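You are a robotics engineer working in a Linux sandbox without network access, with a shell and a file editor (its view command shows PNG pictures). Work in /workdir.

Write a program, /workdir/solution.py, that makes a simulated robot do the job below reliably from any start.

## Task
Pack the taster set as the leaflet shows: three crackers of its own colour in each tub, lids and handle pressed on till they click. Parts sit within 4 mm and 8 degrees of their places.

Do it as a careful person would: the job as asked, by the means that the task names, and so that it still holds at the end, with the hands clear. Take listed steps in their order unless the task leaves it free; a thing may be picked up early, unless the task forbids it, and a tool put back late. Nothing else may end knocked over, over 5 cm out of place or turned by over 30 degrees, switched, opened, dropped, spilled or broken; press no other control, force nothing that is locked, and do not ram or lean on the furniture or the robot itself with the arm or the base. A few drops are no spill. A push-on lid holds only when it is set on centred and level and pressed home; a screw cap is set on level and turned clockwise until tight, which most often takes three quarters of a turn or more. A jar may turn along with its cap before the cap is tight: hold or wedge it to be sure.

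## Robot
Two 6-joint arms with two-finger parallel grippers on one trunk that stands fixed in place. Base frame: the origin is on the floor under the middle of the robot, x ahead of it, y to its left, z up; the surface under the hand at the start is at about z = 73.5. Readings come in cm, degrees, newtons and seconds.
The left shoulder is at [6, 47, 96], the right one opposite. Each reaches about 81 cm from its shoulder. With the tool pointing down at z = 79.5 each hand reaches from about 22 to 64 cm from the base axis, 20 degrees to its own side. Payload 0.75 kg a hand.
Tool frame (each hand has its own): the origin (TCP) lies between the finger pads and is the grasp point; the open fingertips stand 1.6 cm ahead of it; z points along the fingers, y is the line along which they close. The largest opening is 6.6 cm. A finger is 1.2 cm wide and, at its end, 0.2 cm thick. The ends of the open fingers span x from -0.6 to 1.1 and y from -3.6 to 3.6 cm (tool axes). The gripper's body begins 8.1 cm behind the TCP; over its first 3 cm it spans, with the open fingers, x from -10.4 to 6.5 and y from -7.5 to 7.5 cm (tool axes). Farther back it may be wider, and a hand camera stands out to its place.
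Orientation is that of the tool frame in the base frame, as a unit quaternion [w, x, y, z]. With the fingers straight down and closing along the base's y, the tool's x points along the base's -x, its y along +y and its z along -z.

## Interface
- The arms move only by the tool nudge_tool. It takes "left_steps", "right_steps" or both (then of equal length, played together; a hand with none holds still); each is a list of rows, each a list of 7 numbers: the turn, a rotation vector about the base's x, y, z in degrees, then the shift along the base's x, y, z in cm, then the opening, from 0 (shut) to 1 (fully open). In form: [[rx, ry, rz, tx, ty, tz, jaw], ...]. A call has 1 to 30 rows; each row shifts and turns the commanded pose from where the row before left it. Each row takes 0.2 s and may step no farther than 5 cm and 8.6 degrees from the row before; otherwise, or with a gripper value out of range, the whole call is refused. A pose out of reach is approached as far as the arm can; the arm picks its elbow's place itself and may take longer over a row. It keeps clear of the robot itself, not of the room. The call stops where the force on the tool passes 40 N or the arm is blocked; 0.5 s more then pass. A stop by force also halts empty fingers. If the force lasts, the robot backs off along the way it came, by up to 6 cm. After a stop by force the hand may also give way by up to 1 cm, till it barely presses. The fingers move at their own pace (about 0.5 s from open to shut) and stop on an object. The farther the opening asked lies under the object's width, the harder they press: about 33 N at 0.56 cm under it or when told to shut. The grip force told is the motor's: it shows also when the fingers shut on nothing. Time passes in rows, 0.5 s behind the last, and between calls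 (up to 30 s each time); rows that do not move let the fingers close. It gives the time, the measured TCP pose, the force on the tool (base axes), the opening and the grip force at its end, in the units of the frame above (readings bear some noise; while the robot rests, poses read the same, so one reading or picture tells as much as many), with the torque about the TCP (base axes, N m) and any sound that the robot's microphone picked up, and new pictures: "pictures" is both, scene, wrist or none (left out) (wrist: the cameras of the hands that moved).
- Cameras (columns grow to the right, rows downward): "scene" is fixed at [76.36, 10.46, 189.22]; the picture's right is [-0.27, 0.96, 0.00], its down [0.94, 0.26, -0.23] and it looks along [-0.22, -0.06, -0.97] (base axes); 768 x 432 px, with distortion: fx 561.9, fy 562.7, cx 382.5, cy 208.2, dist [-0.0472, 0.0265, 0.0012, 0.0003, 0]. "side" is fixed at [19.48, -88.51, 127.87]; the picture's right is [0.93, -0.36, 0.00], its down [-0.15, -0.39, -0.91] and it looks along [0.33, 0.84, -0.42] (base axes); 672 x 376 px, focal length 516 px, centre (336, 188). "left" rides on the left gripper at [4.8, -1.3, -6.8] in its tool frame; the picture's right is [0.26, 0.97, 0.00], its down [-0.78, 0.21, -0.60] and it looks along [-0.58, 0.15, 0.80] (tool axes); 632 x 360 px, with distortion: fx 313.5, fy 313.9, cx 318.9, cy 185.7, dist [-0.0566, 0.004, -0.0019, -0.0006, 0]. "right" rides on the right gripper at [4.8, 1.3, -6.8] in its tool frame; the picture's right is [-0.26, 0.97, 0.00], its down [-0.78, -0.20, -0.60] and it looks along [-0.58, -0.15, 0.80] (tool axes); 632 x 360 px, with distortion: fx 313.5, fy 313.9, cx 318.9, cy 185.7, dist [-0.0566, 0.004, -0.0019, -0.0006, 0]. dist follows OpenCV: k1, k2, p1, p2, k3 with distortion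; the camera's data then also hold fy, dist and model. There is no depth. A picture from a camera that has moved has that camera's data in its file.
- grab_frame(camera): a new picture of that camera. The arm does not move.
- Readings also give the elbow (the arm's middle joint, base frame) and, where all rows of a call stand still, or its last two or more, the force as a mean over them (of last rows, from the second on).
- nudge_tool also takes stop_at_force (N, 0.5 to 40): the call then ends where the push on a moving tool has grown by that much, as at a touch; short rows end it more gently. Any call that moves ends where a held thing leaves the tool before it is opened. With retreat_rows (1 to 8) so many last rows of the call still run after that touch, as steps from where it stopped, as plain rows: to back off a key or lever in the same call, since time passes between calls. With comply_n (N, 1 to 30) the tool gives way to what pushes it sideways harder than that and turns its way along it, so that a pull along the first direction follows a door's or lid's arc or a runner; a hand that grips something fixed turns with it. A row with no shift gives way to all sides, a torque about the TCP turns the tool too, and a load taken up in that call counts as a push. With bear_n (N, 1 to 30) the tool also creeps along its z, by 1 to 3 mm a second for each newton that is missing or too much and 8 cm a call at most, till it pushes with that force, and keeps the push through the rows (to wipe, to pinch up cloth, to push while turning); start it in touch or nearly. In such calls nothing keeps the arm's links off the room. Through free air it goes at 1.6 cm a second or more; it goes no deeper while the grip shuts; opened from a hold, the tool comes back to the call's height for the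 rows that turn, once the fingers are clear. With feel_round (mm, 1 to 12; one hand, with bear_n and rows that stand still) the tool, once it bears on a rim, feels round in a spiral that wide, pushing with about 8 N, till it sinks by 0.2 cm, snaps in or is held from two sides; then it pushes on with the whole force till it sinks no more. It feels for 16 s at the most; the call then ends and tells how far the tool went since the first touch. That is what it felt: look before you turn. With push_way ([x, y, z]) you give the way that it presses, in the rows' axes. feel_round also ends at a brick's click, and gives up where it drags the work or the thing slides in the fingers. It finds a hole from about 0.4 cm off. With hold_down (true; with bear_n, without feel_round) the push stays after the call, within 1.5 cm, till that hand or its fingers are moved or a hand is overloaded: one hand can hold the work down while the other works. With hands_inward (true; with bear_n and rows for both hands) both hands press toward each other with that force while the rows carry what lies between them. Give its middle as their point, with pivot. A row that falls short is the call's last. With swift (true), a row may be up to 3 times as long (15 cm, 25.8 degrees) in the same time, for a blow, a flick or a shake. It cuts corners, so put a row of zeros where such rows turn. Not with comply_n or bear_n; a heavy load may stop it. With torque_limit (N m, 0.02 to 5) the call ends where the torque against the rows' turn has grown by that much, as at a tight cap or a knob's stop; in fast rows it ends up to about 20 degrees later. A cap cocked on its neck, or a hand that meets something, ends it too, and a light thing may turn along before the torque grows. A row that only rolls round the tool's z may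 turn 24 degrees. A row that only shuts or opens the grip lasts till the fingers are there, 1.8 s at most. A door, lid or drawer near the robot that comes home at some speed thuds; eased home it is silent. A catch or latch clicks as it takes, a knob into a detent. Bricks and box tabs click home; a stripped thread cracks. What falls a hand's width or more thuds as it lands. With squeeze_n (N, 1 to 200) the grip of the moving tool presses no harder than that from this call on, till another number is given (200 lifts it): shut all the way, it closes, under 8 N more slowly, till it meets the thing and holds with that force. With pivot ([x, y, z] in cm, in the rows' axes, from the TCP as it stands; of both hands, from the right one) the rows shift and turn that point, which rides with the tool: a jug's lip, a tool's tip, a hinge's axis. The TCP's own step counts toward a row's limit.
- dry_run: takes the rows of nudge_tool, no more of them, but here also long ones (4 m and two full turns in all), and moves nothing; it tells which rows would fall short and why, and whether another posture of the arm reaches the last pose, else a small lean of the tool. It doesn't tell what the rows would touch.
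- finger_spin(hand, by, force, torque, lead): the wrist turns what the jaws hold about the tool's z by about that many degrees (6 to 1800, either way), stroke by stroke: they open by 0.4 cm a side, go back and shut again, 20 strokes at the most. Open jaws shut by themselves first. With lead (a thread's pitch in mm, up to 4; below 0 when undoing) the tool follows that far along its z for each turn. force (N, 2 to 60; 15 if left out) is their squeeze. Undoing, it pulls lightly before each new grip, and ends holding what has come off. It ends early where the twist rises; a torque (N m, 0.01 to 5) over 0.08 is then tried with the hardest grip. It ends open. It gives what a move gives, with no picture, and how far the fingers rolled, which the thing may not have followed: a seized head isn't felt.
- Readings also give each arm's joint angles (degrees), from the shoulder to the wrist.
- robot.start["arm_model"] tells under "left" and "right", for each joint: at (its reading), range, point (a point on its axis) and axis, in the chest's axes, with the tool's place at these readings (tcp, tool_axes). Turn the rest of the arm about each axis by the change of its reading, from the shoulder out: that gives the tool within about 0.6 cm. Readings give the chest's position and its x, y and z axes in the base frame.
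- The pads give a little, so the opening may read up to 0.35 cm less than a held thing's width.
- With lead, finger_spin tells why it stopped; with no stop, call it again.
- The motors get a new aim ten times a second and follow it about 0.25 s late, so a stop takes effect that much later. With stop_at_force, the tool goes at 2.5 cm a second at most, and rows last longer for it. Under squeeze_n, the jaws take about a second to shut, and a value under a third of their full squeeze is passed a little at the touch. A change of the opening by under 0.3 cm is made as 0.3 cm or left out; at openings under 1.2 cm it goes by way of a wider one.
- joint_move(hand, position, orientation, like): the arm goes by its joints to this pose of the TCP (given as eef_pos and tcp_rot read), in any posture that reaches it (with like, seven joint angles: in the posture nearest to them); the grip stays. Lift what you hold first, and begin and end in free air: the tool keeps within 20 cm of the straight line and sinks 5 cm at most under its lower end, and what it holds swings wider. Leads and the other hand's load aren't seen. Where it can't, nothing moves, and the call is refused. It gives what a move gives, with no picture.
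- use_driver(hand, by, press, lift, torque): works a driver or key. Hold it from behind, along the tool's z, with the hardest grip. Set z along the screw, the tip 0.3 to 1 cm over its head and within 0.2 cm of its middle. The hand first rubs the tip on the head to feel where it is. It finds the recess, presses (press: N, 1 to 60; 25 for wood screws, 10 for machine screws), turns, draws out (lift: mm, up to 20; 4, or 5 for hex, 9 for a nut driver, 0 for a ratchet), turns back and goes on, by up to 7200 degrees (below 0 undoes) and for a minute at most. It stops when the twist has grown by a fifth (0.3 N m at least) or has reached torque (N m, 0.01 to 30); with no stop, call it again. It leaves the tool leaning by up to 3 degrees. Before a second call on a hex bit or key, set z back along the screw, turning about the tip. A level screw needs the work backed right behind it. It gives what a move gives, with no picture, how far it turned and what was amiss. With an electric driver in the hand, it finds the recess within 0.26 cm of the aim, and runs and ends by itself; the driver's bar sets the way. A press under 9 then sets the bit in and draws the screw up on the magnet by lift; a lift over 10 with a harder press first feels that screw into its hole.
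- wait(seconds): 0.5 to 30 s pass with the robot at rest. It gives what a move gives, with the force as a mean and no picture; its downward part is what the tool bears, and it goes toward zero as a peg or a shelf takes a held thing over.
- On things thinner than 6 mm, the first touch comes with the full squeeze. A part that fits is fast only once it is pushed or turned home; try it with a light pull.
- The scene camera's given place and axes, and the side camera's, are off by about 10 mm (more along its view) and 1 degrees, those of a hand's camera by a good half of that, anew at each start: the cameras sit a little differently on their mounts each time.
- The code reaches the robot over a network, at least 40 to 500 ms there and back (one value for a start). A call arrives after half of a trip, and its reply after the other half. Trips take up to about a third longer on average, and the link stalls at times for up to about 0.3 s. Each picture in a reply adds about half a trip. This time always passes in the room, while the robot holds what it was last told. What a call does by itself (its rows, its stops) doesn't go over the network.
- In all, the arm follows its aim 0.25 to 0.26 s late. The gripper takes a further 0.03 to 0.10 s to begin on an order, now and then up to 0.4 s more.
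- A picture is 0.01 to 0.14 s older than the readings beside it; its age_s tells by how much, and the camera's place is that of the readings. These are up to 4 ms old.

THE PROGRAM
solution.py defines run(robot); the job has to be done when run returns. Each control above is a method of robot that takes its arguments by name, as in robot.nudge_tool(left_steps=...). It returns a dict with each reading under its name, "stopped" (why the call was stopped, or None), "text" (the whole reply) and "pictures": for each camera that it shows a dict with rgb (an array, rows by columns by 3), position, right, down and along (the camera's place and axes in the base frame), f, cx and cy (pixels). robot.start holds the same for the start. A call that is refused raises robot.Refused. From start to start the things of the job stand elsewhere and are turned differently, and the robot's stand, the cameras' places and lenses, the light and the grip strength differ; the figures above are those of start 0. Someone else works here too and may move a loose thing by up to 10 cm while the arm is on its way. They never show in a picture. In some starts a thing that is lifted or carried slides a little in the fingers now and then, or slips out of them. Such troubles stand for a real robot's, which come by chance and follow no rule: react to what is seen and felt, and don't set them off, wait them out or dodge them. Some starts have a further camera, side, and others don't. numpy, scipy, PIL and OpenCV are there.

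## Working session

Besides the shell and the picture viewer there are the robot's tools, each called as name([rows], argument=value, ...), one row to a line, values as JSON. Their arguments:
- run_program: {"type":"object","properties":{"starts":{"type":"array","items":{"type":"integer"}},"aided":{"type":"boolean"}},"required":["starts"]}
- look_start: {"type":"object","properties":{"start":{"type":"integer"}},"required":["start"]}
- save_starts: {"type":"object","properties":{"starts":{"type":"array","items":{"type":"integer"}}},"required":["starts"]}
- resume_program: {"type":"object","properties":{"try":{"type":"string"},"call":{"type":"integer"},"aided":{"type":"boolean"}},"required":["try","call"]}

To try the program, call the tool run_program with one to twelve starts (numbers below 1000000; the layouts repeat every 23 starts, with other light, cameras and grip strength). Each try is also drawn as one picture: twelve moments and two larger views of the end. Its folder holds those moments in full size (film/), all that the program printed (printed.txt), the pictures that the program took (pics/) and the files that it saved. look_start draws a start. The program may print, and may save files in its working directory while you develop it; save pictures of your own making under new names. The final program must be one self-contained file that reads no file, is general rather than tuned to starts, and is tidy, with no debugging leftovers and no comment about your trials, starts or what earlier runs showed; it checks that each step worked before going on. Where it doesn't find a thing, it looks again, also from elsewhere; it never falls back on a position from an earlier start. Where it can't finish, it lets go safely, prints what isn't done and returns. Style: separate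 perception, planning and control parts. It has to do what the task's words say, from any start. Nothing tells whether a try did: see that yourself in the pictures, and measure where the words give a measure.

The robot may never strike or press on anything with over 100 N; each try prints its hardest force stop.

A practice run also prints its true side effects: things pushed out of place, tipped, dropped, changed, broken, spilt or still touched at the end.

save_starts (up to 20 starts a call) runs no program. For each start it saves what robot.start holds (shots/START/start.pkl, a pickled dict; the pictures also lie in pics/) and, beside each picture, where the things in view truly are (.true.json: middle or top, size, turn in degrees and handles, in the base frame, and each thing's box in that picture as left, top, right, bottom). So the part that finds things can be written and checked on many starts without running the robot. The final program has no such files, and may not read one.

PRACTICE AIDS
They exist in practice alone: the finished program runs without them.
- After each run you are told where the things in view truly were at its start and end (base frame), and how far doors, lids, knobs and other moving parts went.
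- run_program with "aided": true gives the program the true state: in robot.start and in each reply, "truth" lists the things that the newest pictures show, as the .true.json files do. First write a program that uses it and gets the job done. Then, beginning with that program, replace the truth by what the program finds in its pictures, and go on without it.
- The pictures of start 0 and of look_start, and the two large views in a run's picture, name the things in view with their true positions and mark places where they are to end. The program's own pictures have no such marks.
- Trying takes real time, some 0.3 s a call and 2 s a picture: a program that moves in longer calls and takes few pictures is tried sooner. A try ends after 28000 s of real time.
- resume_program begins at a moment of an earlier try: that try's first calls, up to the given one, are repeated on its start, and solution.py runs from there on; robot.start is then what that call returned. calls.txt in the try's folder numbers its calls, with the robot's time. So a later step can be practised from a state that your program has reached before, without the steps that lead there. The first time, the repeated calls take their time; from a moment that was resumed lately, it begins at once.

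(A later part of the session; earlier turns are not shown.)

View /workdir/runs/043_start814191/film.png

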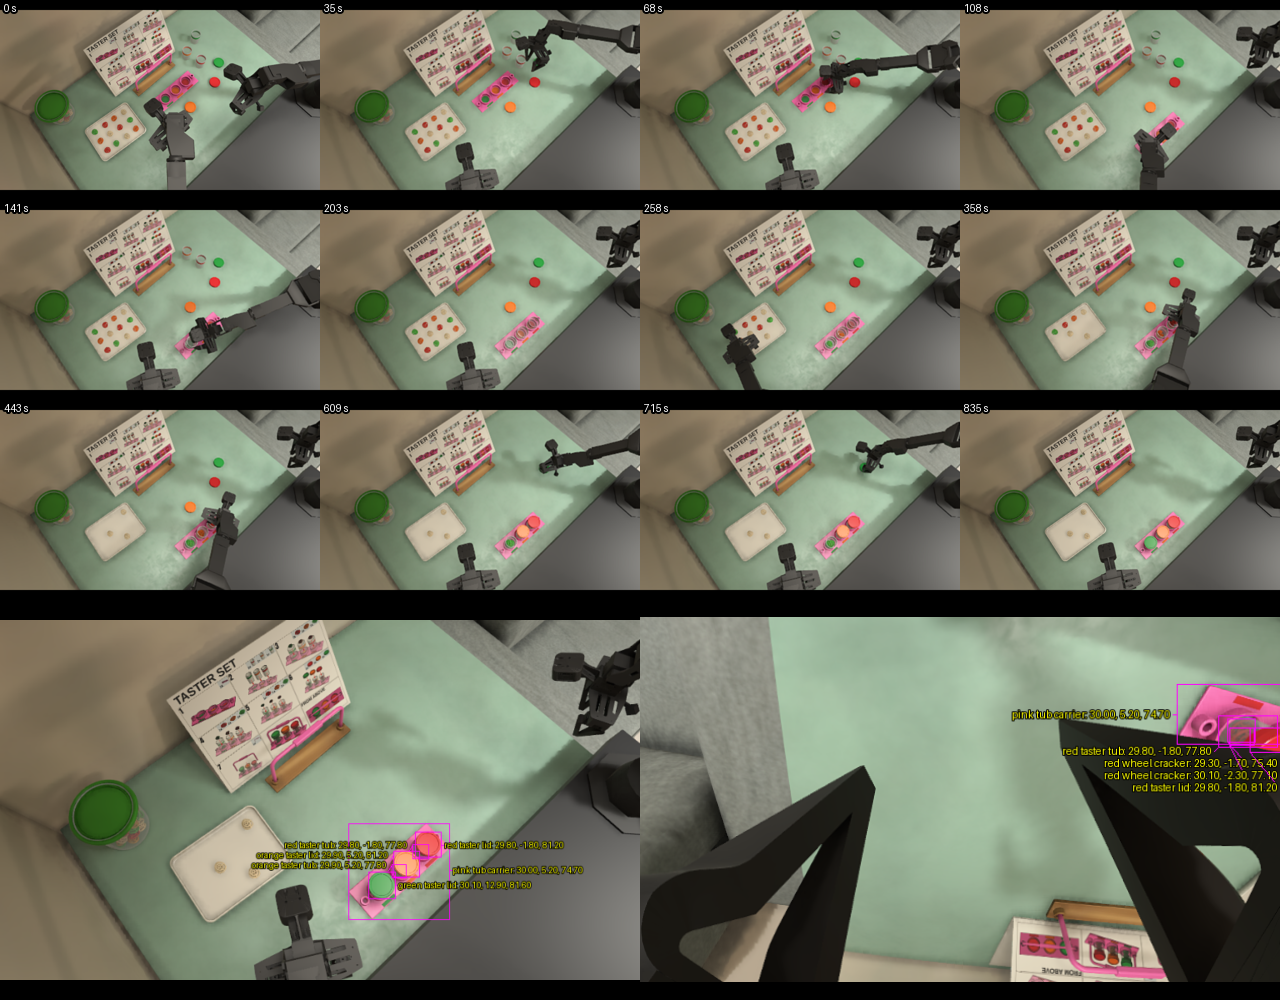

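View /workdir/runs/043_start819256/film.png

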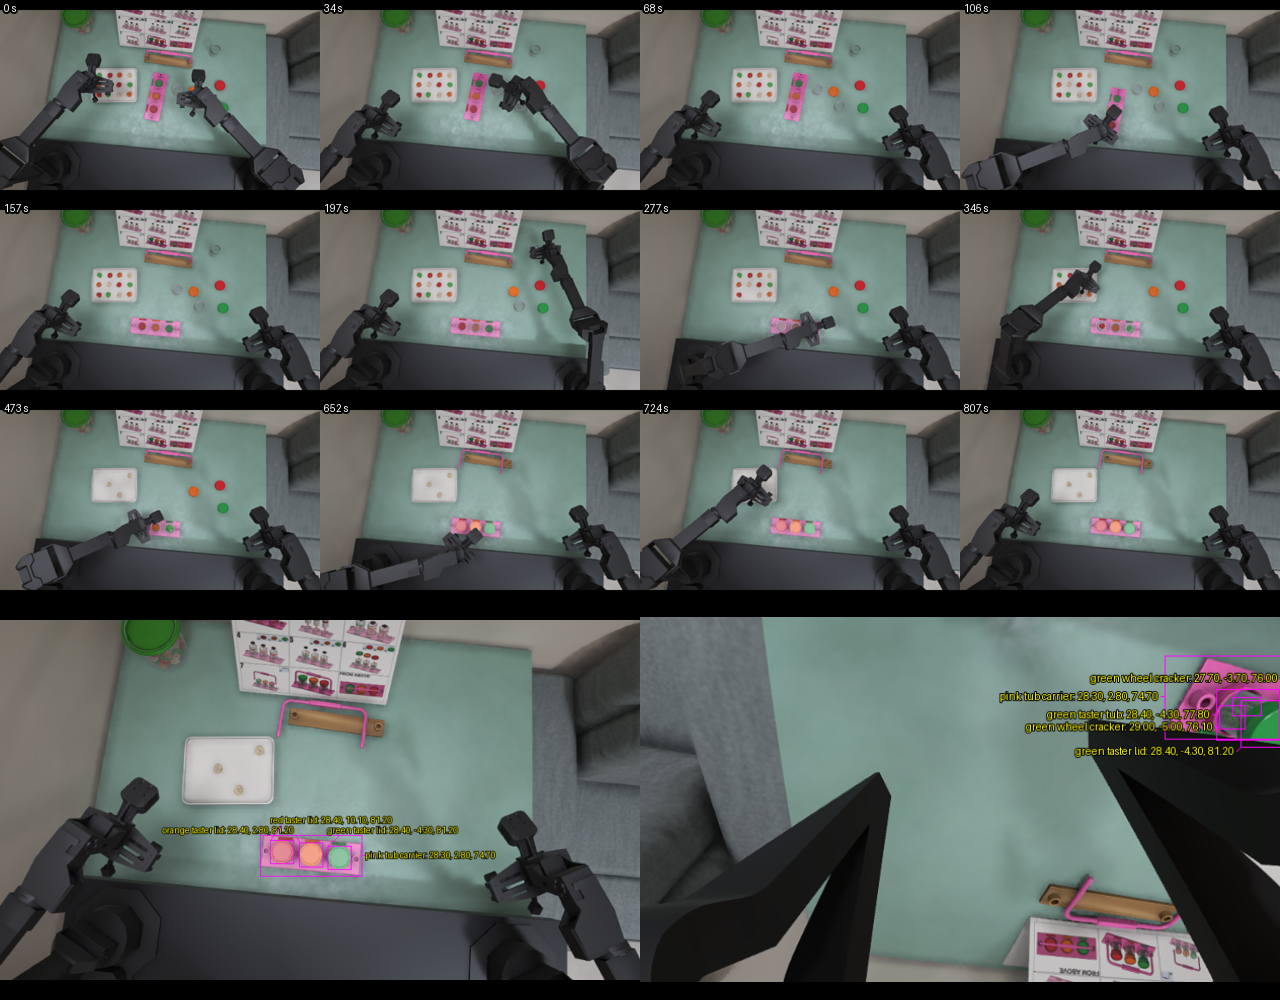

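```bash
cd /workdir; cat src/50_job*; ls src dev
```

```text
# ======================================================================================
# The job
# ======================================================================================

# Views are given by distance, then azimuth off the arm's bearing, slant and roll in degrees.
FIRST_CALIBRATION = ((34, 0, 40, 0), (34, 35, 35, 20), (34, -35, 45, -20), (33, 10, 22, -25), (36, -10, 55, 25))
CLOSE_CALIBRATION = ((28, 0, 20, 0), (26, 40, 35, 0), (26, -30, 40, 0))
SURVEY = {"left": (((42, 6), 38, -10, 45), ((62, 10), 40, 0, 45), ((65, 40), 38, 0, 36), ((48, 34), 36, 0, 22)),
          "right": (((52, -42), 38, -10, 45), ((68, -38), 36, 0, 42), ((66, -16), 38, 0, 45),
                    ((48, -8), 38, 10, 50), ((50, -24), 38, 0, 50), ((38, -24), 34, -10, 22))}
SEARCH = {side: [((x, y * way), 30, azimuth * way, slant) for x, y, azimuth, slant in (
    (34, 48, 0, 10), (56, 50, 20, 35), (58, 24, -25, 35), (42, 14, 25, 30), (26, 4, -20, 25), (28, 22, 0, 15))]
    for side, way in OUTWARD.items()}
PEG_VIEWS = ((30, 25, 45), (30, 50, 35), (30, -50, 40))
PRESS_FORCES = (6, 12, 18, 24, 29, 33, 37, 40, 43, 46, 49, 52, 55)


class Worker:
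    """Both hands and what is known of the table: getting about, picking up and putting down."""

    def __init__(self, robot):
        self.link = Link(robot)
        self.hands = {side: Hand(self.link, side) for side in SIDES}
        self.calibration = Calibration({side: hand.model for side, hand in self.hands.items()})
        self.bench = Bench()

    # ---- Getting about ----

    def outline(self, hand):
        """Points on a hand and its load, and the obstacles to them."""
        points = np.vstack([hand_points(hand.opening), apply(hand.held, hand.load.corners())])
        return points, obstacles(self.bench, self.bench.moving_with(hand.load))

    def way(self, hand, goal):
        """A hand's route to a pose, with what it holds."""
        if hand.load is None:
            return free_route(hand.side, hand.pose, goal, hand_points(FULL_OPENING), obstacles(self.bench))
        return route(hand.side, hand.pose, goal, *self.outline(hand), 4.0 if hand.load.kind == "carrier" else 1.9)

    def made_clear(self, hand, tool):
        """The pose, raised if need be till the hand and its load are well above everything."""
        points, posts = self.outline(hand)
        return raised(tool, max(lift_needed(apply(tool, points), posts, 1.9), 0))

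    def park(self, hand):
        if not hand.parked and hand.load is None:
            hand.jaw = 1.0
            hand.travel(self.way(hand, rest_pose(hand.side)))
            hand.parked = True

    def take_turn(self, side):
        """The hand of a side, with the other one out of its way."""
        self.park(self.hands[OTHER[side]])
        return self.hands[side]

    def holder(self, thing):
        return next((hand for hand in self.hands.values() if hand.load is thing), None)

    def look_from(self, hand, tool):
        return hand.look(self.way(hand, tool))

    def look_at(self, hand, target, *view):
        tool = lookout(hand.model, obstacles(self.bench), target, *view)
        return self.look_from(hand, need(tool, "there is no place to look from"))

    # ---- Getting to know the arms and the table ----

    def get_ready(self):
        """Learns how the cameras sit and where the hands truly are, and takes stock of the table."""
        for hand in self.hands.values():
            self.learn_mount(hand)
        score, self.bench.carrier.frame = search_carrier([self.link.overhead_view()], WORK_AREA)
        if score < 0.4:
            score, self.bench.carrier.frame = search_carrier(self.survey(SURVEY), WORK_AREA)
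        need(score > 0.4, "the carrier is not to be seen")
        views = []
        for side in SIDES:
            views += self.calibrate(side, FIRST_CALIBRATION) + self.survey(SURVEY, [side])
        for view in views:
            view.refresh()
        self.take_stock(views, {})

    def learn_mount(self, hand):
        """Finds how the camera sits on a hand, from wherever its fingers stand out well."""
        mount = find_mount(self.link.robot.start, hand.side)
        for shift in ((0, 0, 0), (12, 0, 0), (14, -12 * OUTWARD[hand.side], -4)):
            if mount is None:
                hand.jump(shifted(rest_pose(hand.side), shift))
                hand.look()
                mount = find_mount(self.link.reply, hand.side)
        hand.model.mount = need(mount, f"the {hand.side} fingers are not to be seen")
        hand.jump(rest_pose(hand.side))

    def calibrate(self, side, wanted_views):
        """Looks at the carrier from several sides, to set an arm's readings right."""
        hand, bench, views, fits = self.take_turn(side), self.bench, [], 0
        for wanted in wanted_views:
            views.append(self.look_at(hand, bench.carrier.frame[:3, 3], *wanted))
            fit = locate_carrier(views[-1], bench.carrier.frame, bench.filled)
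            if fit is not None and fit.agreeing > 100:
                self.calibration.add(views[-1], fit)
                bench.move(bench.carrier, self.calibration.carrier)
                fits += 1
        need(2 * fits > len(wanted_views), "the carrier is not where it was")
        return views

    def survey(self, wanted_views, sides=SIDES):
        """Pictures of the table, from those of the wanted views that can be had."""
        views = []
        for side in sides:
            hand, posts = self.take_turn(side), obstacles(self.bench)
            tools = [lookout(hand.model, posts, (*target, TABLE), *view) for target, *view in wanted_views[side]]
            views += [self.look_from(hand, tool) for tool in tools if tool is not None]
        return views

    def take_stock(self, views, known):
        """Finds the loose things in the views; if one is missing, it looks from other places too."""
        self.bench.take_stock(views, known)
        if not self.bench.complete:
            self.bench.take_stock(views + self.survey(SEARCH), known)

    def see_carrier(self, view):
        """The carrier's pose as a view shows it; the bench takes note of it too."""
        fit = need(locate_carrier(view, self.bench.carrier.frame, self.bench.filled), "the carrier is not where it was")
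        self.bench.move(self.bench.carrier, standing(*fit.frame[:2, 3], heading(fit.frame)))
        return fit.frame

    def see_tub(self, tub, view):
        tub.frame = need(locate_seated(view, tub, self.bench.socket(tub.colour)), f"the {tub} is not in its socket")
        return tub.frame

    def view_set(self):
        """Close pictures of the carrier and all that is in it, one by each hand."""
        return [self.look_at(self.take_turn(side), self.bench.carrier.frame[:3, 3] + 4 * UP, 28, 20 * OUTWARD[side], 35)
                for side in SIDES]

    # ---- Picking up ----

    def pick_up(self, thing, make_plan, find):
        """Grips a thing as planned; `find(view)` checks its place on the way in.  Gives the hand and the plan."""
        grip = GRIPS[thing.kind]
        for _ in range(6):
            plan = need(make_plan(), f"there is no way to move the {thing}")
            hand, planned = self.take_turn(plan.side), thing.frame
            hand.jaw = 1.0
            find(self.look_from(hand, peek_pose(plan.grasp)))
            if has_moved(thing, planned):
                continue
            hand.jaw = grip.opening / FULL_OPENING
            hand.arrive(raised(shifted(plan.grasp, difference(thing.frame, planned)[:3]), grip.hover), 0.2)
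            find(hand.look())
            if has_moved(thing, planned):
                continue
            grasp = shifted(plan.grasp, difference(thing.frame, planned)[:3])
            if gap(grasp, hand.pose) > 0.18:
                hand.arrive(raised(grasp, grip.hover), 0.15)
            hand.lower(grasp)
            hand.take(thing, grip)
            return hand, plan
        raise Trouble(f"the {thing} does not stay in its place")

    def pick_up_part(self, part, seat, host=None):
        def find(view):
            part.frame = need(self.bench.find_again(view, part), f"the {part} is not where it was")

        need(part.frame, f"the {part} is not to be seen")
        return self.pick_up(part, partial(plan_transfer, self.bench, part, seat, host), find)[0]

    # ---- Putting down ----

    def see_load(self, hand, view):
        """Notes how the held part lies in the fingers, and says by how much that has changed."""
        part, before = hand.load, hand.held
        hand.held = need(locate_held([view], part, view.tool, before), f"the {part} is not to be seen in the hand")
        view.hide(apply(view.tool @ hand.held, part.corners()))
        return np.linalg.norm(apply(hand.held, part.corners()) - apply(before, part.corners()), axis=1).max()

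    def look_over(self, hand, tools, find_seat):
        """Sees the held part and its seat in one picture, from the best of some poses that shows both."""
        tools = [self.made_clear(hand, tool) for tool in tools]
        costs = [round(tool[2, 3] - tools[0][2, 3]) + 9 * (not reachable(hand.side, tool, 59)) for tool in tools]
        for _, tool in sorted(zip(costs, tools), key=first):
            view = self.look_from(hand, tool)
            try:
                self.see_load(hand, view)
                return find_seat(view)
            except Trouble as trouble:
                complaint = str(trouble)
        raise Trouble(complaint)

    def bring_over(self, hand, seat, find_seat, heights, host=None):
        """Carries the held part to just above its seat.  Gives the tool pose that seats it.

        `heights` are those for looking at the seat and for the last stop above it.
        """
        part = hand.load
        for _ in range(5):
            plan = need(plan_release(self.bench, part, hand.side, hand.pose, hand.held, seat, host),
                        f"there is no way to put the {part} in its place")
            seat = self.look_over(hand, look_over_poses(hand.model, plan.release, seat, heights[0]), find_seat)
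            tool = seating(plan.release, hand.held, seat)
            change = difference(tool, plan.release)
            if np.linalg.norm(change[:3]) < 1.5 and np.linalg.norm(change[3:]) < 6 * DEG:
                hand.travel(self.way(hand, raised(tool, heights[1] + 1.8)))
                hand.arrive(raised(tool, heights[1]), 0.1, [hand.held[:3, 3]])
                if self.see_load(hand, hand.look()) < 0.35:
                    return tool
        raise Trouble(f"the {part} does not come to rest over its place")

    def stand_on_table(self, hand, tool):
        """Lowers what the hand holds onto the table, where the tool pose has it stand, and lets go."""
        thing, frame = hand.load, tool @ hand.held
        hand.travel(self.way(hand, raised(tool, 3)))
        hand.arrive(raised(tool, 1.0), 0.4)
        hand.move(raised(tool, -0.2), speed=0.4)
        hand.let_go(GRIPS[thing.kind].opening)
        self.bench.move(thing, standing(*frame[:2, 3], heading(frame)))

    def set_aside(self, hand):
        """Stands what a hand holds on a free part of the table, as it is seen to hang or else as it was gripped."""
        thing = hand.load
        hand.rise_to(TABLE + 12)
        if thing.kind in LOOKS:
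            view = hand.look()
            hand.held = any_of([locate_held([view], thing, view.tool, hand.held), hand.held])
        plan = plan_set_aside(self.bench, thing, hand.side, hand.pose, hand.held)
        if plan is None:
            hand.held = hand.gripped
            plan = plan_set_aside(self.bench, thing, hand.side, hand.pose, hand.held)
        need(plan, f"there is no room to put the {thing} down")
        hand.travel(self.way(hand, raised(plan.release, 6)))
        self.stand_on_table(hand, plan.release)

    def free(self, hand):
        """Gets rid of a hand's load, safely, and parks the hand."""
        if hand.load is not None and hand.load.packed:
            hand.let_go(GRIPS[hand.load.kind].opening)
        if hand.load is not None:
            self.set_aside(hand)
        if not hand.parked:
            hand.rise_to(min(hand.pose[2, 3] + 3, TABLE + 18))
            self.park(hand)
            hand.jump(rest_pose(hand.side))

    def recover(self):
        """Frees the hands and takes stock of the table anew.  A hand that has the handle keeps it."""
        bench = self.bench
        keeper = None if bench.handle.packed else self.holder(bench.handle)
        for hand in self.hands.values():
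            if hand is not keeper:
                self.free(hand)
        if keeper is not None:
            keeper.rise_to(min(keeper.pose[2, 3] + 3, TABLE + 18))
            return
        views = self.survey(SURVEY)
        score, carrier = search_carrier(views, WORK_AREA, bench.carrier.frame if bench.filled else None)
        need(score > 0.3, "the carrier is not to be seen")
        bench.move(bench.carrier, carrier)
        close = self.view_set()
        self.see_carrier(close[-1])
        self.take_stock(views + close, bench.check_sockets(close))


class Packer(Worker):
    """The leaflet's steps.  Each can be tried again after `recover`."""

    def fetch_carrier(self):
        """Brings the carrier to where both hands work best on it, as soon as there is a way."""
        carrier = self.bench.carrier
        for _ in range(3):
            if at_work_place(carrier.frame) or plan_carrier(self.bench) is None:
                break
            hand, plan = self.pick_up(carrier, partial(plan_carrier, self.bench), self.see_carrier)
            self.stand_on_table(hand, plan.release)
            self.see_carrier(self.look_at(hand, carrier.frame[:3, 3], 30, 0, 30))
        if at_work_place(carrier.frame) and not at_work_place(self.calibration.carrier):
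            for hand in sorted(self.hands.values(), key=lambda hand: hand.parked):
                self.calibrate(hand.side, CLOSE_CALIBRATION)

    def seat_tub(self, tub):
        def find_socket(view):
            return self.see_carrier(view) @ pose((SOCKET_X[tub.colour], 0, PLATE[2]))

        hand = self.pick_up_part(tub, self.bench.socket(tub.colour))
        for _ in range(4):
            tool = self.bring_over(hand, self.bench.socket(tub.colour), find_socket, (4, 2.2))
            hand.move(raised(tool, 0.9), speed=0.5)
            if hand.pose[2, 3] < tool[2, 3] + 1.35:
                hand.move(raised(tool, -0.1), speed=0.5)
                self.see_load(hand, hand.look())
                off = difference(hand.pose @ hand.held, tool @ hand.held)
                if np.linalg.norm(off[:3]) < 0.7 and tilt(hand.pose @ hand.held) < 7 * DEG:
                    break
            hand.move(raised(tool, 3.5), speed=1)
        else:
            raise Trouble(f"the {tub} does not go into its socket")
        hand.let_go(6.0)
        tub.frame = self.bench.socket(tub.colour)
        self.see_tub(tub, hand.look(way_out(tool)))
        tub.packed = True

    def drop_in_cracker(self, cracker):
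        """Lets a cracker go in its tub's mouth; the fingers then close in, to be sure that it is gone."""
        tub = self.bench.tubs[cracker.colour]
        hand = self.pick_up_part(cracker, tub.frame @ CRACKER_IN_MOUTH, tub)
        tool = self.bring_over(hand, tub.frame @ CRACKER_IN_MOUTH,
                               lambda view: self.see_tub(tub, view) @ CRACKER_IN_MOUTH, (2.7, 0.9), tub)
        hand.move(tool, speed=0.5)
        held = hand.held
        hand.let_go(hand.opening + 0.45)
        hand.set_jaws(2.0)
        if hand.opening > 2.45:
            hand.load, hand.held = cracker, held
            raise Trouble(f"the {cracker} does not fall into its tub")
        cracker.frame, cracker.packed = tub.frame, True
        hand.rise_to(tool[2, 3] + 2.5)
        hand.jaw = 1.0
        self.see_tub(tub, hand.look(way_out(tool)[1:]))

    def press_home(self, thing):
        """Presses on the top of a lid or the handle, with shut fingers, till it clicks."""
        clicks, fingertips = self.link.clicks, (PAD_X, 0, TIP_Z)
        plan = need(plan_press(self.bench, thing), f"there is no way to press on the {thing}")
        hand = self.take_turn(plan.side)
        hand.jaw = 0.0
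        hand.travel(self.way(hand, raised(plan.grasp, 3)))
        hand.arrive(raised(plan.grasp, 0.7), 0.15, [fingertips])
        hand.press(plan.grasp, fingertips, PRESS_FORCES)
        hand.move(raised(plan.grasp, 4), speed=2)
        hand.jaw = 1.0
        need(self.link.clicks > clicks, f"the {thing} does not click")

    def press_on_lid(self, lid):
        tub, clicks = self.bench.tubs[lid.colour], self.link.clicks
        hand = self.pick_up_part(lid, tub.frame @ LID_ON_TUB, tub)
        tool = self.bring_over(hand, tub.frame @ LID_ON_TUB, lambda view: self.see_tub(tub, view) @ LID_ON_TUB,
                               (4, 1.25), tub)
        need(hand.press(tool, hand.held[:3, 3], [3]) < 0.45, f"the {lid} does not go onto its tub")
        hand.let_go(FULL_OPENING)
        lid.frame = tub.frame @ LID_ON_TUB
        view = hand.look(way_out(tool))
        if self.link.clicks == clicks:
            laid = need(locate_on_tub(view, lid, tub.frame), f"the {lid} does not lie on its tub")
            need(np.linalg.norm(difference(laid, lid.frame)[:3]) < 0.7 and tilt(laid) < 6 * DEG,
                 f"the {lid} does not sit right on its tub")
            self.press_home(lid)
        lid.packed = True

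    def draw_handle(self):
        """Takes the handle out of its stand by a leg."""
        bench, handle, grip = self.bench, self.bench.handle, GRIPS["leg"]
        handle.frame = raised(need(bench.stand.frame, "the handle's stand is not to be seen"), HANDLE_IN_STAND)
        hand = self.take_turn(need(plan_handover(bench), "there is no way to draw the handle").side)
        views = [self.look_at(hand, apply(handle.frame, (0, 0, 4)), 32, 10 * OUTWARD[hand.side], 50)]
        score, stand = search_stand(views, around(bench.stand.frame, 13))
        if score > 0.5:
            bench.stand.frame, handle.frame = stand, raised(stand, HANDLE_IN_STAND)
        views.append(self.look_at(hand, apply(handle.frame, (9 * OUTWARD[hand.side], 0, 4)), 24, 0, 55))
        handle.frame = need(locate_standing_handle(views, handle.frame, 1.0), "the handle is not in its stand")
        plan = need(plan_handover(bench, [hand.side]), "there is no way to draw the handle")
        hand.jaw = grip.opening / FULL_OPENING
        before_leg = shifted(plan.grasp, 2 * UP - 5 * ahead_of(plan.grasp))
        hand.travel(self.way(hand, before_leg))
        try:
            hand.arrive(plan.grasp, 0.2)
            hand.take(handle, grip)
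        except Trouble:
            hand.move(before_leg, speed=2)
            raise
        hand.shift(4.5 * UP, speed=0.5)

    def hand_over_handle(self, giver):
        """Holds the handle out by its leg, and takes it by the bar with the other hand."""
        handle, grip, hand = self.bench.handle, GRIPS["handle"], self.hands[OTHER[giver.side]]
        handle.frame = giver.pose @ giver.held
        plan = need(plan_showing(self.bench, giver.side, [(0, giver.pose)]), "there is no way to hand the handle over")
        giver.travel(self.way(giver, plan.release))
        giver.arrive(plan.release, 0.5)
        handle.frame = giver.pose @ giver.held
        view = self.look_at(hand, apply(handle.frame, (0, 0, 8)), 24, -10 * OUTWARD[giver.side], 25)
        giver.held = need(locate_held([view], handle, giver.pose, giver.held),
                          "the handle is not to be seen in the hand")
        handle.frame = giver.pose @ giver.held
        need(tilt(handle.frame) < 12 * DEG, "the handle has turned in the fingers")
        grasp = bar_grasp(handle.frame, OUTWARD[giver.side])
        hand.jaw = grip.opening / FULL_OPENING
        hand.move(raised(grasp, 5))
        hand.arrive(grasp, 0.12)
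        hand.take(handle, grip)
        giver.let_go(5)
        giver.shift(-5.5 * ahead_of(giver.pose), speed=2)
        self.park(giver)

    def see_handle(self, hand):
        """The other hand looks how the handle hangs over the carrier.  Gives the tool pose that starts it in."""
        bench, watcher, views, tools = self.bench, self.hands[OTHER[hand.side]], [], []
        bench.handle.frame = hand.pose @ hand.held
        target = bench.carrier.frame[:3, 3] + (0, 3 * OUTWARD[watcher.side], 4.5)
        for distance, azimuth, slant in PEG_VIEWS:
            views.append(self.look_at(watcher, target, distance, azimuth * OUTWARD[watcher.side], slant))
            tools.append(hand.pose)
        self.see_carrier(views[0])
        carrier, held = locate_over_carrier(views, tools, bench, hand.held)
        hand.held = need(held, "the handle is not to be seen over the carrier")
        return over_bosses(carrier, hand.pose, hand.held)

    def press_in_handle(self, hand):
        """Sets the handle's legs into their holes and presses on it, still holding its bar."""
        handle, clicks = self.bench.handle, self.link.clicks
        tool = over_bosses(self.bench.carrier.frame, hand.pose, hand.held)
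        for _ in range(4):
            hand.travel(self.way(hand, raised(tool, 1.5)))
            hand.arrive(raised(tool, 1.5), 0.3, apply(hand.held, PEGS))
            before, tool = tool, self.see_handle(hand)
            if gap(tool, before) < 1.0 and np.linalg.norm(difference(tool, before)[3:]) < 4 * DEG:
                break
        else:
            raise Trouble("the handle does not come to rest over the carrier")
        hand.arrive(raised(tool, 0.35), 0.1, apply(hand.held, PEGS))
        home = raised(tool, PLATE[2] - BOSS_TOP)
        seat = home @ hand.held
        hand.press(home, hand.held[:3, 3], (0, *PRESS_FORCES))
        if self.link.clicks == clicks:
            self.see_handle(hand)
            misses = apply(hand.pose @ hand.held, PEGS) - apply(seat, PEGS)
            need(np.linalg.norm(misses, axis=1).max() < 0.8, "the handle does not go into its holes")
        handle.frame, handle.packed = seat, self.link.clicks > clicks
        hand.let_go(GRIPS["handle"].opening)
        hand.rise_to(hand.pose[2, 3] + 5)

    def fit_handle(self, handle):
        """Goes on with the handle from wherever it now is."""
        if self.holder(handle) is None and (handle.frame is None or gap(handle.frame, self.bench.carrier.frame) > 1):
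            self.draw_handle()
        if self.holder(handle) is not None and abs(inverse(self.holder(handle).held)[0, 3]) > BOSS_X / 2:
            self.hand_over_handle(self.holder(handle))
        if self.holder(handle) is not None:
            self.press_in_handle(self.holder(handle))
        if not handle.packed:
            self.press_home(handle)
            handle.packed = True

    def pack(self, part):
        if self.holder(part) is None:
            self.fetch_carrier()
        {"tub": self.seat_tub, "cracker": self.drop_in_cracker, "lid": self.press_on_lid,
         "handle": self.fit_handle}[part.kind](part)

    def step(self, part):
        """Packs a part or, failing that, gets ready for another try.  Says whether the work can go on."""
        clicks = self.link.clicks
        if attempt(f"Packing the {part}", partial(self.pack, part)):
            return True
        part.failures += 1
        part.packed |= part.kind in ("lid", "handle") and self.link.clicks > clicks
        return attempt("Taking stock", self.recover, ATTEMPTS)

    def inspect(self):
        """Checks that the lids and the handle, which have clicked, are seen in their places."""
        bench, views = self.bench, self.view_set()
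        for colour, lid in bench.lids.items():
            laid = need(any_of(locate_on_tub(view, lid, bench.socket(colour)) for view in views),
                        f"the {lid} is not to be seen")
            need(tilt(laid) < 8 * DEG, f"the {lid} lies askew on its tub")
        handle = need(locate_standing_handle(views, bench.handle.frame, BOSS_TOP - PLATE[2]),
                      "the handle is not to be seen")
        need(gap(handle, bench.carrier.frame) < 1 and tilt(handle) < 8 * DEG, "the handle stands askew")

    def finish(self):
        """Leaves the hands empty and clear, and tells how far the job has got."""
        left = [str(part) for part in (*self.bench.parts, self.bench.handle) if not part.packed]
        sound = not left and attempt("Checking the set", self.inspect, 2)
        for hand in sorted(self.hands.values(), key=lambda hand: hand.load is not None):
            attempt(f"Clearing the {hand.side} hand", partial(self.free, hand), ATTEMPTS)
        if left:
            print(f"Not done. Not packed: {', '.join(left)}.")
        else:
            print("The taster set is packed." if sound else "All parts went in, but the last look does not confirm it.")


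def attempt(name, action, tries=1):
    """Says whether an action goes through in so many tries, and prints what gets in its way."""
    for _ in range(tries):
        try:
            action()
            return True
        except Trouble as trouble:
            print(f"{name}: {trouble}.")
    return False


def run(robot):
    packer = Packer(robot)
    going = attempt("Getting ready", packer.get_ready, ATTEMPTS)
    while going and (part := next_part(packer.bench)) is not None:
        going = packer.step(part)
    packer.finish()
dev:
askew.py
base.py
c1.py
c2.py
c3.py
c4.py
c5.py
c6.py
car.json
carba.py
carfit.py
col.py
cp.py
d1.py
d2.py
d3.py
d4.py
d5.py
d6.py
d7.py
d8.py
e1.py
e2.py
e3.py
e4.py
e5.py
e6.py
ed.py
errfit.py
fing.pkl
fing.py
fr2.py
fr3.py
fr4.py
fric.py
fv.py
gba.pkl
gba.py
gba2.pkl
gba2.py
gba3.py
harness.py
ho.py
hook14.py
job.py
kin.py
kp.py
lg.py
m11.pkl
mk.py
mkset.py
mont.py
nv.py
pf.py
plot.py
poses.pkl
rp.py
set_lid.pkl
set_tub.pkl
show.py
sv.py
t1.py
t10.py
t11.py
t12.py
t13.py
t14.py
t15.py
t16.py
t2.py
t3.py
t4.py
t40.py
t41.py
t5.py
t6.py
t7.py
t8.py
t9.py
tr.py
tub_err.pkl
u1.py
u10.py
u2.py
u3.py
u4.py
u5.py
u6.py
u7.py
u8.py
u9.py
vis.py
x1.py
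x10.py
x11.py
x12.py
x13.py
x14.py
x2.py
x3.py
x4.py
x5.py
x6.py
x7.py
x8.py
x9.py
xbase.py

src:
10_geometry.py
20_perception.py
30_planning.py
40_control.py
50_job.py
```

```bash
cd /workdir; cat src/40_control.py; cat dev/lg.py | head -50; cat dev/nv.py | head -60
```

```text
# ======================================================================================
# Control: moving a hand, gripping and pressing
# ======================================================================================

class Trouble(Exception):
    """A step of the job could not be done."""


def need(value, complaint):
    """The value, unless it is None or False."""
    if value is None or value is False or value is np.False_:
        raise Trouble(complaint)
    return value


class Link:
    """The robot, its newest readings and the number of clicks that it has heard."""

    def __init__(self, robot):
        self.robot, self.reply, self.clicks = robot, robot.start, 0

    def call(self, control, **arguments):
        try:
            self.reply = getattr(self.robot, control)(**arguments)
        except self.robot.Refused as refusal:
            raise Trouble(str(refusal)) from None
        self.clicks += str(self.reply.get("heard")).count("snap")

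    def overhead_view(self):
        picture = self.robot.grab_frame(camera="scene")["pictures"]["scene"]
        view = View(picture, told_camera(picture))
        view.hide_robot(5)
        return view


class Hand:
    """One arm.  Poses given to it and read from it are true poses, not the robot's readings.

    `load` is the thing that it holds and `held` that thing's pose in the tool's frame; `gripped` is
    that pose as it was when the fingers shut.
    """

    def __init__(self, link, side):
        self.link, self.side, self.model = link, side, ArmModel(side)
        self.aim = self.command = self.reading
        self.ways = np.zeros(6)
        self.trim = np.zeros(6)
        self.jaw = 1.0
        self.load = self.held = self.gripped = self.width = None
        self.parked = False

    @property
    def reading(self):
        return forward(self.side, read_joints(self.link.reply, self.side))

    @property
    def pose(self):
        return self.model.true_pose(read_joints(self.link.reply, self.side))

    @property
    def opening(self):
        return self.link.reply[self.side + "_gripper_width"]

    @property
    def push(self):
        return np.linalg.norm(self.link.reply[self.side + "_force"])

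    def _aim_for(self, tool):
        return nudged(forward(self.side, self.model.readings_for(tool)), self.trim)

    def _rows_to(self, aim):
        """Rows that make the readings go to a pose close by."""
        q = joints_for(self.side, aim)
        self.ways = np.clip(self.ways + wrap(q - joints_for(self.side, self.aim)) / (0.3 * DEG), -1, 1)
        self.aim, rows = aim, []
        for command in strides(self.command, command_for(self.side, q, self.ways), 4.9, 8.4 * DEG):
            step, self.command = difference(command, self.command), command
            rows.append([*(step[3:] / DEG), *step[:3], self.jaw])
        return rows

    def _send(self, aims, speed=4.0, still=0, **options):
        """Plays straight legs through poses of the readings, at `speed` cm a row at most.

        A stretched arm goes slowly, because its joints' friction then reads as a large force.
        """
        rows = []
        for aim in aims:
            stretched = max(wrist_reach(self.side, end) for end in (self.aim, aim)) > 57.5
            for stride in strides(self.aim, aim, min(speed, 1.1) if stretched else speed, 7.8 * DEG):
                rows += self._rows_to(stride)
        rows += [[0.0] * 6 + [self.jaw]] * still
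        self.parked = False
        while rows:
            batch, rows = rows[:30], rows[30:]
            self.link.call("nudge_tool", **{self.side + "_steps": batch}, **({} if rows else options))
            self._check()

    def _check(self):
        """Raises if the last call was cut short or the load is gone."""
        stop = self.link.reply["stopped"] or ""
        if "out of reach" in self.link.reply["text"]:
            stop = stop or f"a pose is out of the {self.side} hand's reach"
        if stop:
            self.aim = self.command = self.reading
        if self.load is not None and ("left the tool" in stop or self.opening < self.width / 2):
            stop, self.load = f"the {self.load} has slipped out of the fingers", None
        if stop:
            raise Trouble(stop.split(";")[0])

    def jump(self, tool):
        """Goes to a pose in free air by the joints, which also makes the commanded pose known."""
        self.trim = np.zeros(6)
        aim = self._aim_for(tool)
        x, y, z, w = Rotation.from_matrix(aim[:3, :3]).as_quat()
        self.link.call("joint_move", hand=self.side, position=list(aim[:3, 3]), orientation=[w, x, y, z])
        self.aim = self.command = aim
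        self.parked = np.allclose(tool, rest_pose(self.side))

    def move(self, *tools, **options):
        self._send([self._aim_for(tool) for tool in tools], **options)

    def travel(self, tools, **options):
        """Follows a route; what was learnt of the friction at its start fades on the way."""
        aims = []
        for tool in tools:
            aims.append(self._aim_for(tool))
            self.trim = 0.7 * self.trim
        self._send(aims, speed=4.5 if self.load is None else 3.5, **options)

    def shift(self, step, **options):
        self._send([shifted(self.aim, step)], **options)

    def rise_to(self, z):
        """Goes straight up to a height, if it is below it, and makes sure that it has."""
        for _ in range(4):
            if self.pose[2, 3] > z - 0.7:
                return
            self.shift(UP * (z - self.pose[2, 3]), speed=1)
        raise Trouble(f"the {self.side} hand does not rise")

    def relax(self):
        """Stays where it is, without pushing or pulling."""
        self.aim, self.ways = self.reading, np.zeros(6)
        self._send([self.aim], still=1)

    def look(self, tools=()):
        """Follows a route, if any, and takes a picture with this hand's camera."""
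        self.travel(tools, still=1, pictures="wrist")
        return WristView(self.link.reply, self.model)

    def arrive(self, tool, tolerance, points=((0, 0, 0),)):
        """Comes down onto a pose, again and again, till the `points` of the tool are within tolerance.

        The joints' friction leaves the hand off its command, but by much the same each time it
        arrives the same way, so each miss is taken off the next command.  What is left is scatter.
        """
        wanted = apply(tool, points)
        for count in range(8):
            self.move(*run_in(self.side, tool))
            misses, twist = apply(self.pose, points) - wanted, difference(self.pose, tool)[3:]
            worst = max(np.linalg.norm(misses[:, :2], axis=1).max(), 0.4 * np.abs(misses[:, 2]).max(),
                        tolerance * np.linalg.norm(twist) / (1.2 * DEG))
            if worst < tolerance + 0.035 * max(count - 1, 0):
                return
            if len(wanted) == 1 and np.linalg.norm(twist) < 0.7 * DEG:
                twist = np.zeros(3)
            gain = 1.0 if count == 0 or worst > 0.4 else 0.55
            self.trim = self.trim - gain * np.r_[misses.mean(0) - np.cross(twist, wanted.mean(0) - tool[:3, 3]), twist]
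        raise Trouble(f"the {self.side} hand does not get to its place")

    def lower(self, tool):
        """Goes on straight down, from an arrival, to a pose."""
        self.move(tool, speed=0.8)
        short = self.pose[2, 3] - tool[2, 3]
        if 0.12 < short < 0.7:
            self.shift(-short * UP)

    def press(self, tool, point, forces):
        """Pushes a point of the tool straight down on its place at a pose, harder and harder, till it clicks.

        The soft joints turn the command's depth into force; they also yield sideways, which is
        allowed for.  It ends early if the point sinks past its place.  The push is taken off at the end.
        """
        clicks, place = self.link.clicks, apply(tool, point)
        for force in forces:
            self._send([nudged(self._aim_for(tool), -give(self.side, tool, place, force * UP))], speed=0.4)
            above = apply(self.pose, point)[2] - place[2]
            if self.link.clicks > clicks or self.push > 37 or above < -0.5:
                break
        self.relax()
        return above

    def set_jaws(self, opening):
        self.jaw = float(np.clip(opening / FULL_OPENING, 0, 1))
        self._send([], still=1)

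    def take(self, thing, grip):
        """Shuts the fingers on a thing, which they centre, and checks its width."""
        self.jaw = 0.0
        self._send([], still=1, squeeze_n=grip.squeeze)
        self._send([], still=2)
        if not grip.widths[0] < self.opening < grip.widths[1]:
            self.set_jaws(grip.opening)
            raise Trouble(f"the fingers do not close well on the {thing}")
        self.load, self.held, self.width = thing, inverse(self.pose) @ thing.frame, self.opening
        if grip is not GRIPS["leg"]:
            self.held[1, 3] -= apply(self.held, UP * grip.height)[1]
        self.gripped = self.held

    def let_go(self, opening):
        self.load = self.held = None
        self.set_jaws(opening)
import pickle,glob,cv2,numpy as np,sys
sys.path.insert(0,'/workdir/dev')
from mont import mont
np.set_printoptions(precision=2,suppress=True,linewidth=220)
def rundir(n,s=None): return sorted(glob.glob('/workdir/runs/%03d_start%s'%(int(n),'*' if s is None else s)))[0]
class Pic(dict):
    def __getitem__(s,k):
        v=dict.__getitem__(s,k)
        return cv2.imdecode(v,1) if k=='rgb' and v.ndim<3 else v
def load(n,s=None):
    L=pickle.load(open(rundir(n,s)+'/log.pkl','rb'))
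    for t,k,r in L:
        if 'pictures' in r: r['pictures']={c:Pic(p) for c,p in r['pictures'].items()}
    return L
def lib():
    g={}
    for f in sorted(glob.glob('/workdir/src/*.py')): exec(compile(open(f).read(),f,'exec'),g)
    return g
if __name__=='__main__':
    L=load(*sys.argv[1].split('_')); out,cols,scale=sys.argv[2],int(sys.argv[3]),float(sys.argv[4]); ims=[];lab=[]
    for a in sys.argv[5:]:
        r=a.split(':')[0].split('-')
        for i in range(int(r[0]),min(int(r[-1])+1,len(L))):
          for c,p in L[i][2].get('pictures',{}).items():
            if ':' in a and a.split(':')[1]!=c: continue
            ims.append(p['rgb'][...,::-1].copy()); lab.append(f'{i} {c}')
    mont(ims,cols,out,scale,lab); print(lab)
"""views of a run with the calibration that they had"""
from pf import *
class Run:
    def __init__(s,run):
        run=str(run); s.name=run; s.L=load(*run.split('_')); s.N=pickle.load(open(rundir(*run.split('_'))+'/notes.pkl','rb'))[0]
        s.cal={k['id']:k for i,t,k in s.N if t=='view'}
    def notes(s,tag): return [k for i,t,k in s.N if t==tag]
    def view(s,id):
        if isinstance(id,int): id=[k for k in s.cal if k[0]==id][0]
        k=s.cal[id]; m=ArmModel(id[1]); m.offsets,m.flex,m.mount=k['offsets'],k['flex'],k['mount']; return WristView(s.L[id[0]][2],m)
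    def truth(s,id): return s.L[id[0]][2].get('truth') or []
def tframe(t): return standing(*t['centre'][:2],t['yaw']*DEG,t['foot_top_z'][0])
def tname(kind,c): return {'tub':c+' taster tub','lid':c+' taster lid','cracker':c+' wheel cracker','carrier':'pink tub carrier','handle':'pink carrier handle'}[kind]
def draw(v,items,S=1.5):
    im=np.clip(v.rgb[...,::-1],0,255).astype(np.uint8).copy(); im[v.hidden>0]=(im[v.hidden>0]*.6+[60,0,0]).astype(np.uint8); im=cv2.resize(im,None,fx=S,fy=S,interpolation=cv2.INTER_CUBIC)
    for F,outline in items:
        for e in outline(apply(inverse(F),v.eye)):
            if len(e.points):
                for p in v.project(apply(F,e.points)):
                    if abs(p).max()<3000: cv2.circle(im,tuple(np.round(((p+.5)*S-.5)*4).astype(int)),5,(255,255,0),-1,cv2.LINE_AA,2)
    return im
def item_view(o):
    k=o['cal']; m=ArmModel(o['side']); m.offsets,m.flex,m.mount=k['offsets'],k['flex'],k['mount']
    r=dict(o['reply']); r['pictures']={c:Pic(p) for c,p in r['pictures'].items()}; return WristView(r,m)
```

```bash
cd /workdir; sed -n '1,3p' runs/043_start819256/calls.txt | cut -c1-400; sed -n '335,385p' runs/043_start819256/calls.txt | cut -c1-220; ls runs/043_start819256/pics | grep png | tail -50 | tr '\n' ' '
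```

```text
1 1.5 s joint_move
2 3.3 s joint_move
3 3.4 s grab_frame
335 613.5 s nudge_tool
336 614.5 s nudge_tool
337 615.4 s nudge_tool
338 618.3 s nudge_tool
339 619.5 s nudge_tool
340 624.1 s nudge_tool
341 624.9 s joint_move
342 627.1 s nudge_tool
343 629.1 s nudge_tool
344 631.5 s nudge_tool
345 633.3 s nudge_tool
346 634.9 s nudge_tool
347 637.1 s nudge_tool
348 639.3 s nudge_tool
349 641.4 s nudge_tool
350 643.4 s nudge_tool
351 645.0 s nudge_tool
352 646.8 s nudge_tool
353 649.1 s nudge_tool
354 652.3 s nudge_tool
355 655.3 s nudge_tool
356 658.9 s nudge_tool
357 664.7 s nudge_tool
358 666.8 s nudge_tool
359 668.3 s nudge_tool
360 671.7 s nudge_tool
361 672.5 s joint_move
362 674.7 s nudge_tool
363 676.7 s nudge_tool
364 679.1 s nudge_tool
365 680.9 s nudge_tool
366 682.5 s nudge_tool
367 684.7 s nudge_tool
368 687.0 s nudge_tool
369 689.0 s nudge_tool
370 691.0 s nudge_tool
371 692.6 s nudge_tool
372 694.2 s nudge_tool
373 696.5 s nudge_tool
374 699.7 s nudge_tool
375 702.7 s nudge_tool
376 706.3 s nudge_tool
377 712.0 s nudge_tool
378 714.1 s nudge_tool
379 715.6 s nudge_tool
380 719.0 s nudge_tool
381 719.8 s joint_move
382 722.0 s nudge_tool
383 724.0 s nudge_tool
384 726.4 s nudge_tool
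385 728.2 s nudge_tool
393_right.png 394_right.png 395_right.png 396_right.png 397_right.png 398_right.png 400_left.png 403_right.png 404_right.png 405_right.png 409_left.png 410_left.png 411_left.png 412_left.png 414_right.png 415_right.png 417_right.png 418_right.png 419_right.png 420_right.png 422_left.png 424_right.png 425_right.png 426_right.png 430_left.png 431_left.png 433_left.png 434_left.png 436_right.png 437_right.png 438_right.png 439_right.png 440_right.png 441_right.png 443_left.png 445_right.png 446_right.png 447_right.png 452_left.png 453_left.png 454_left.png 455_left.png 457_right.png 458_right.png 459_right.png 460_right.png 461_right.png 462_right.png 464_left.png 466_right.png 
```

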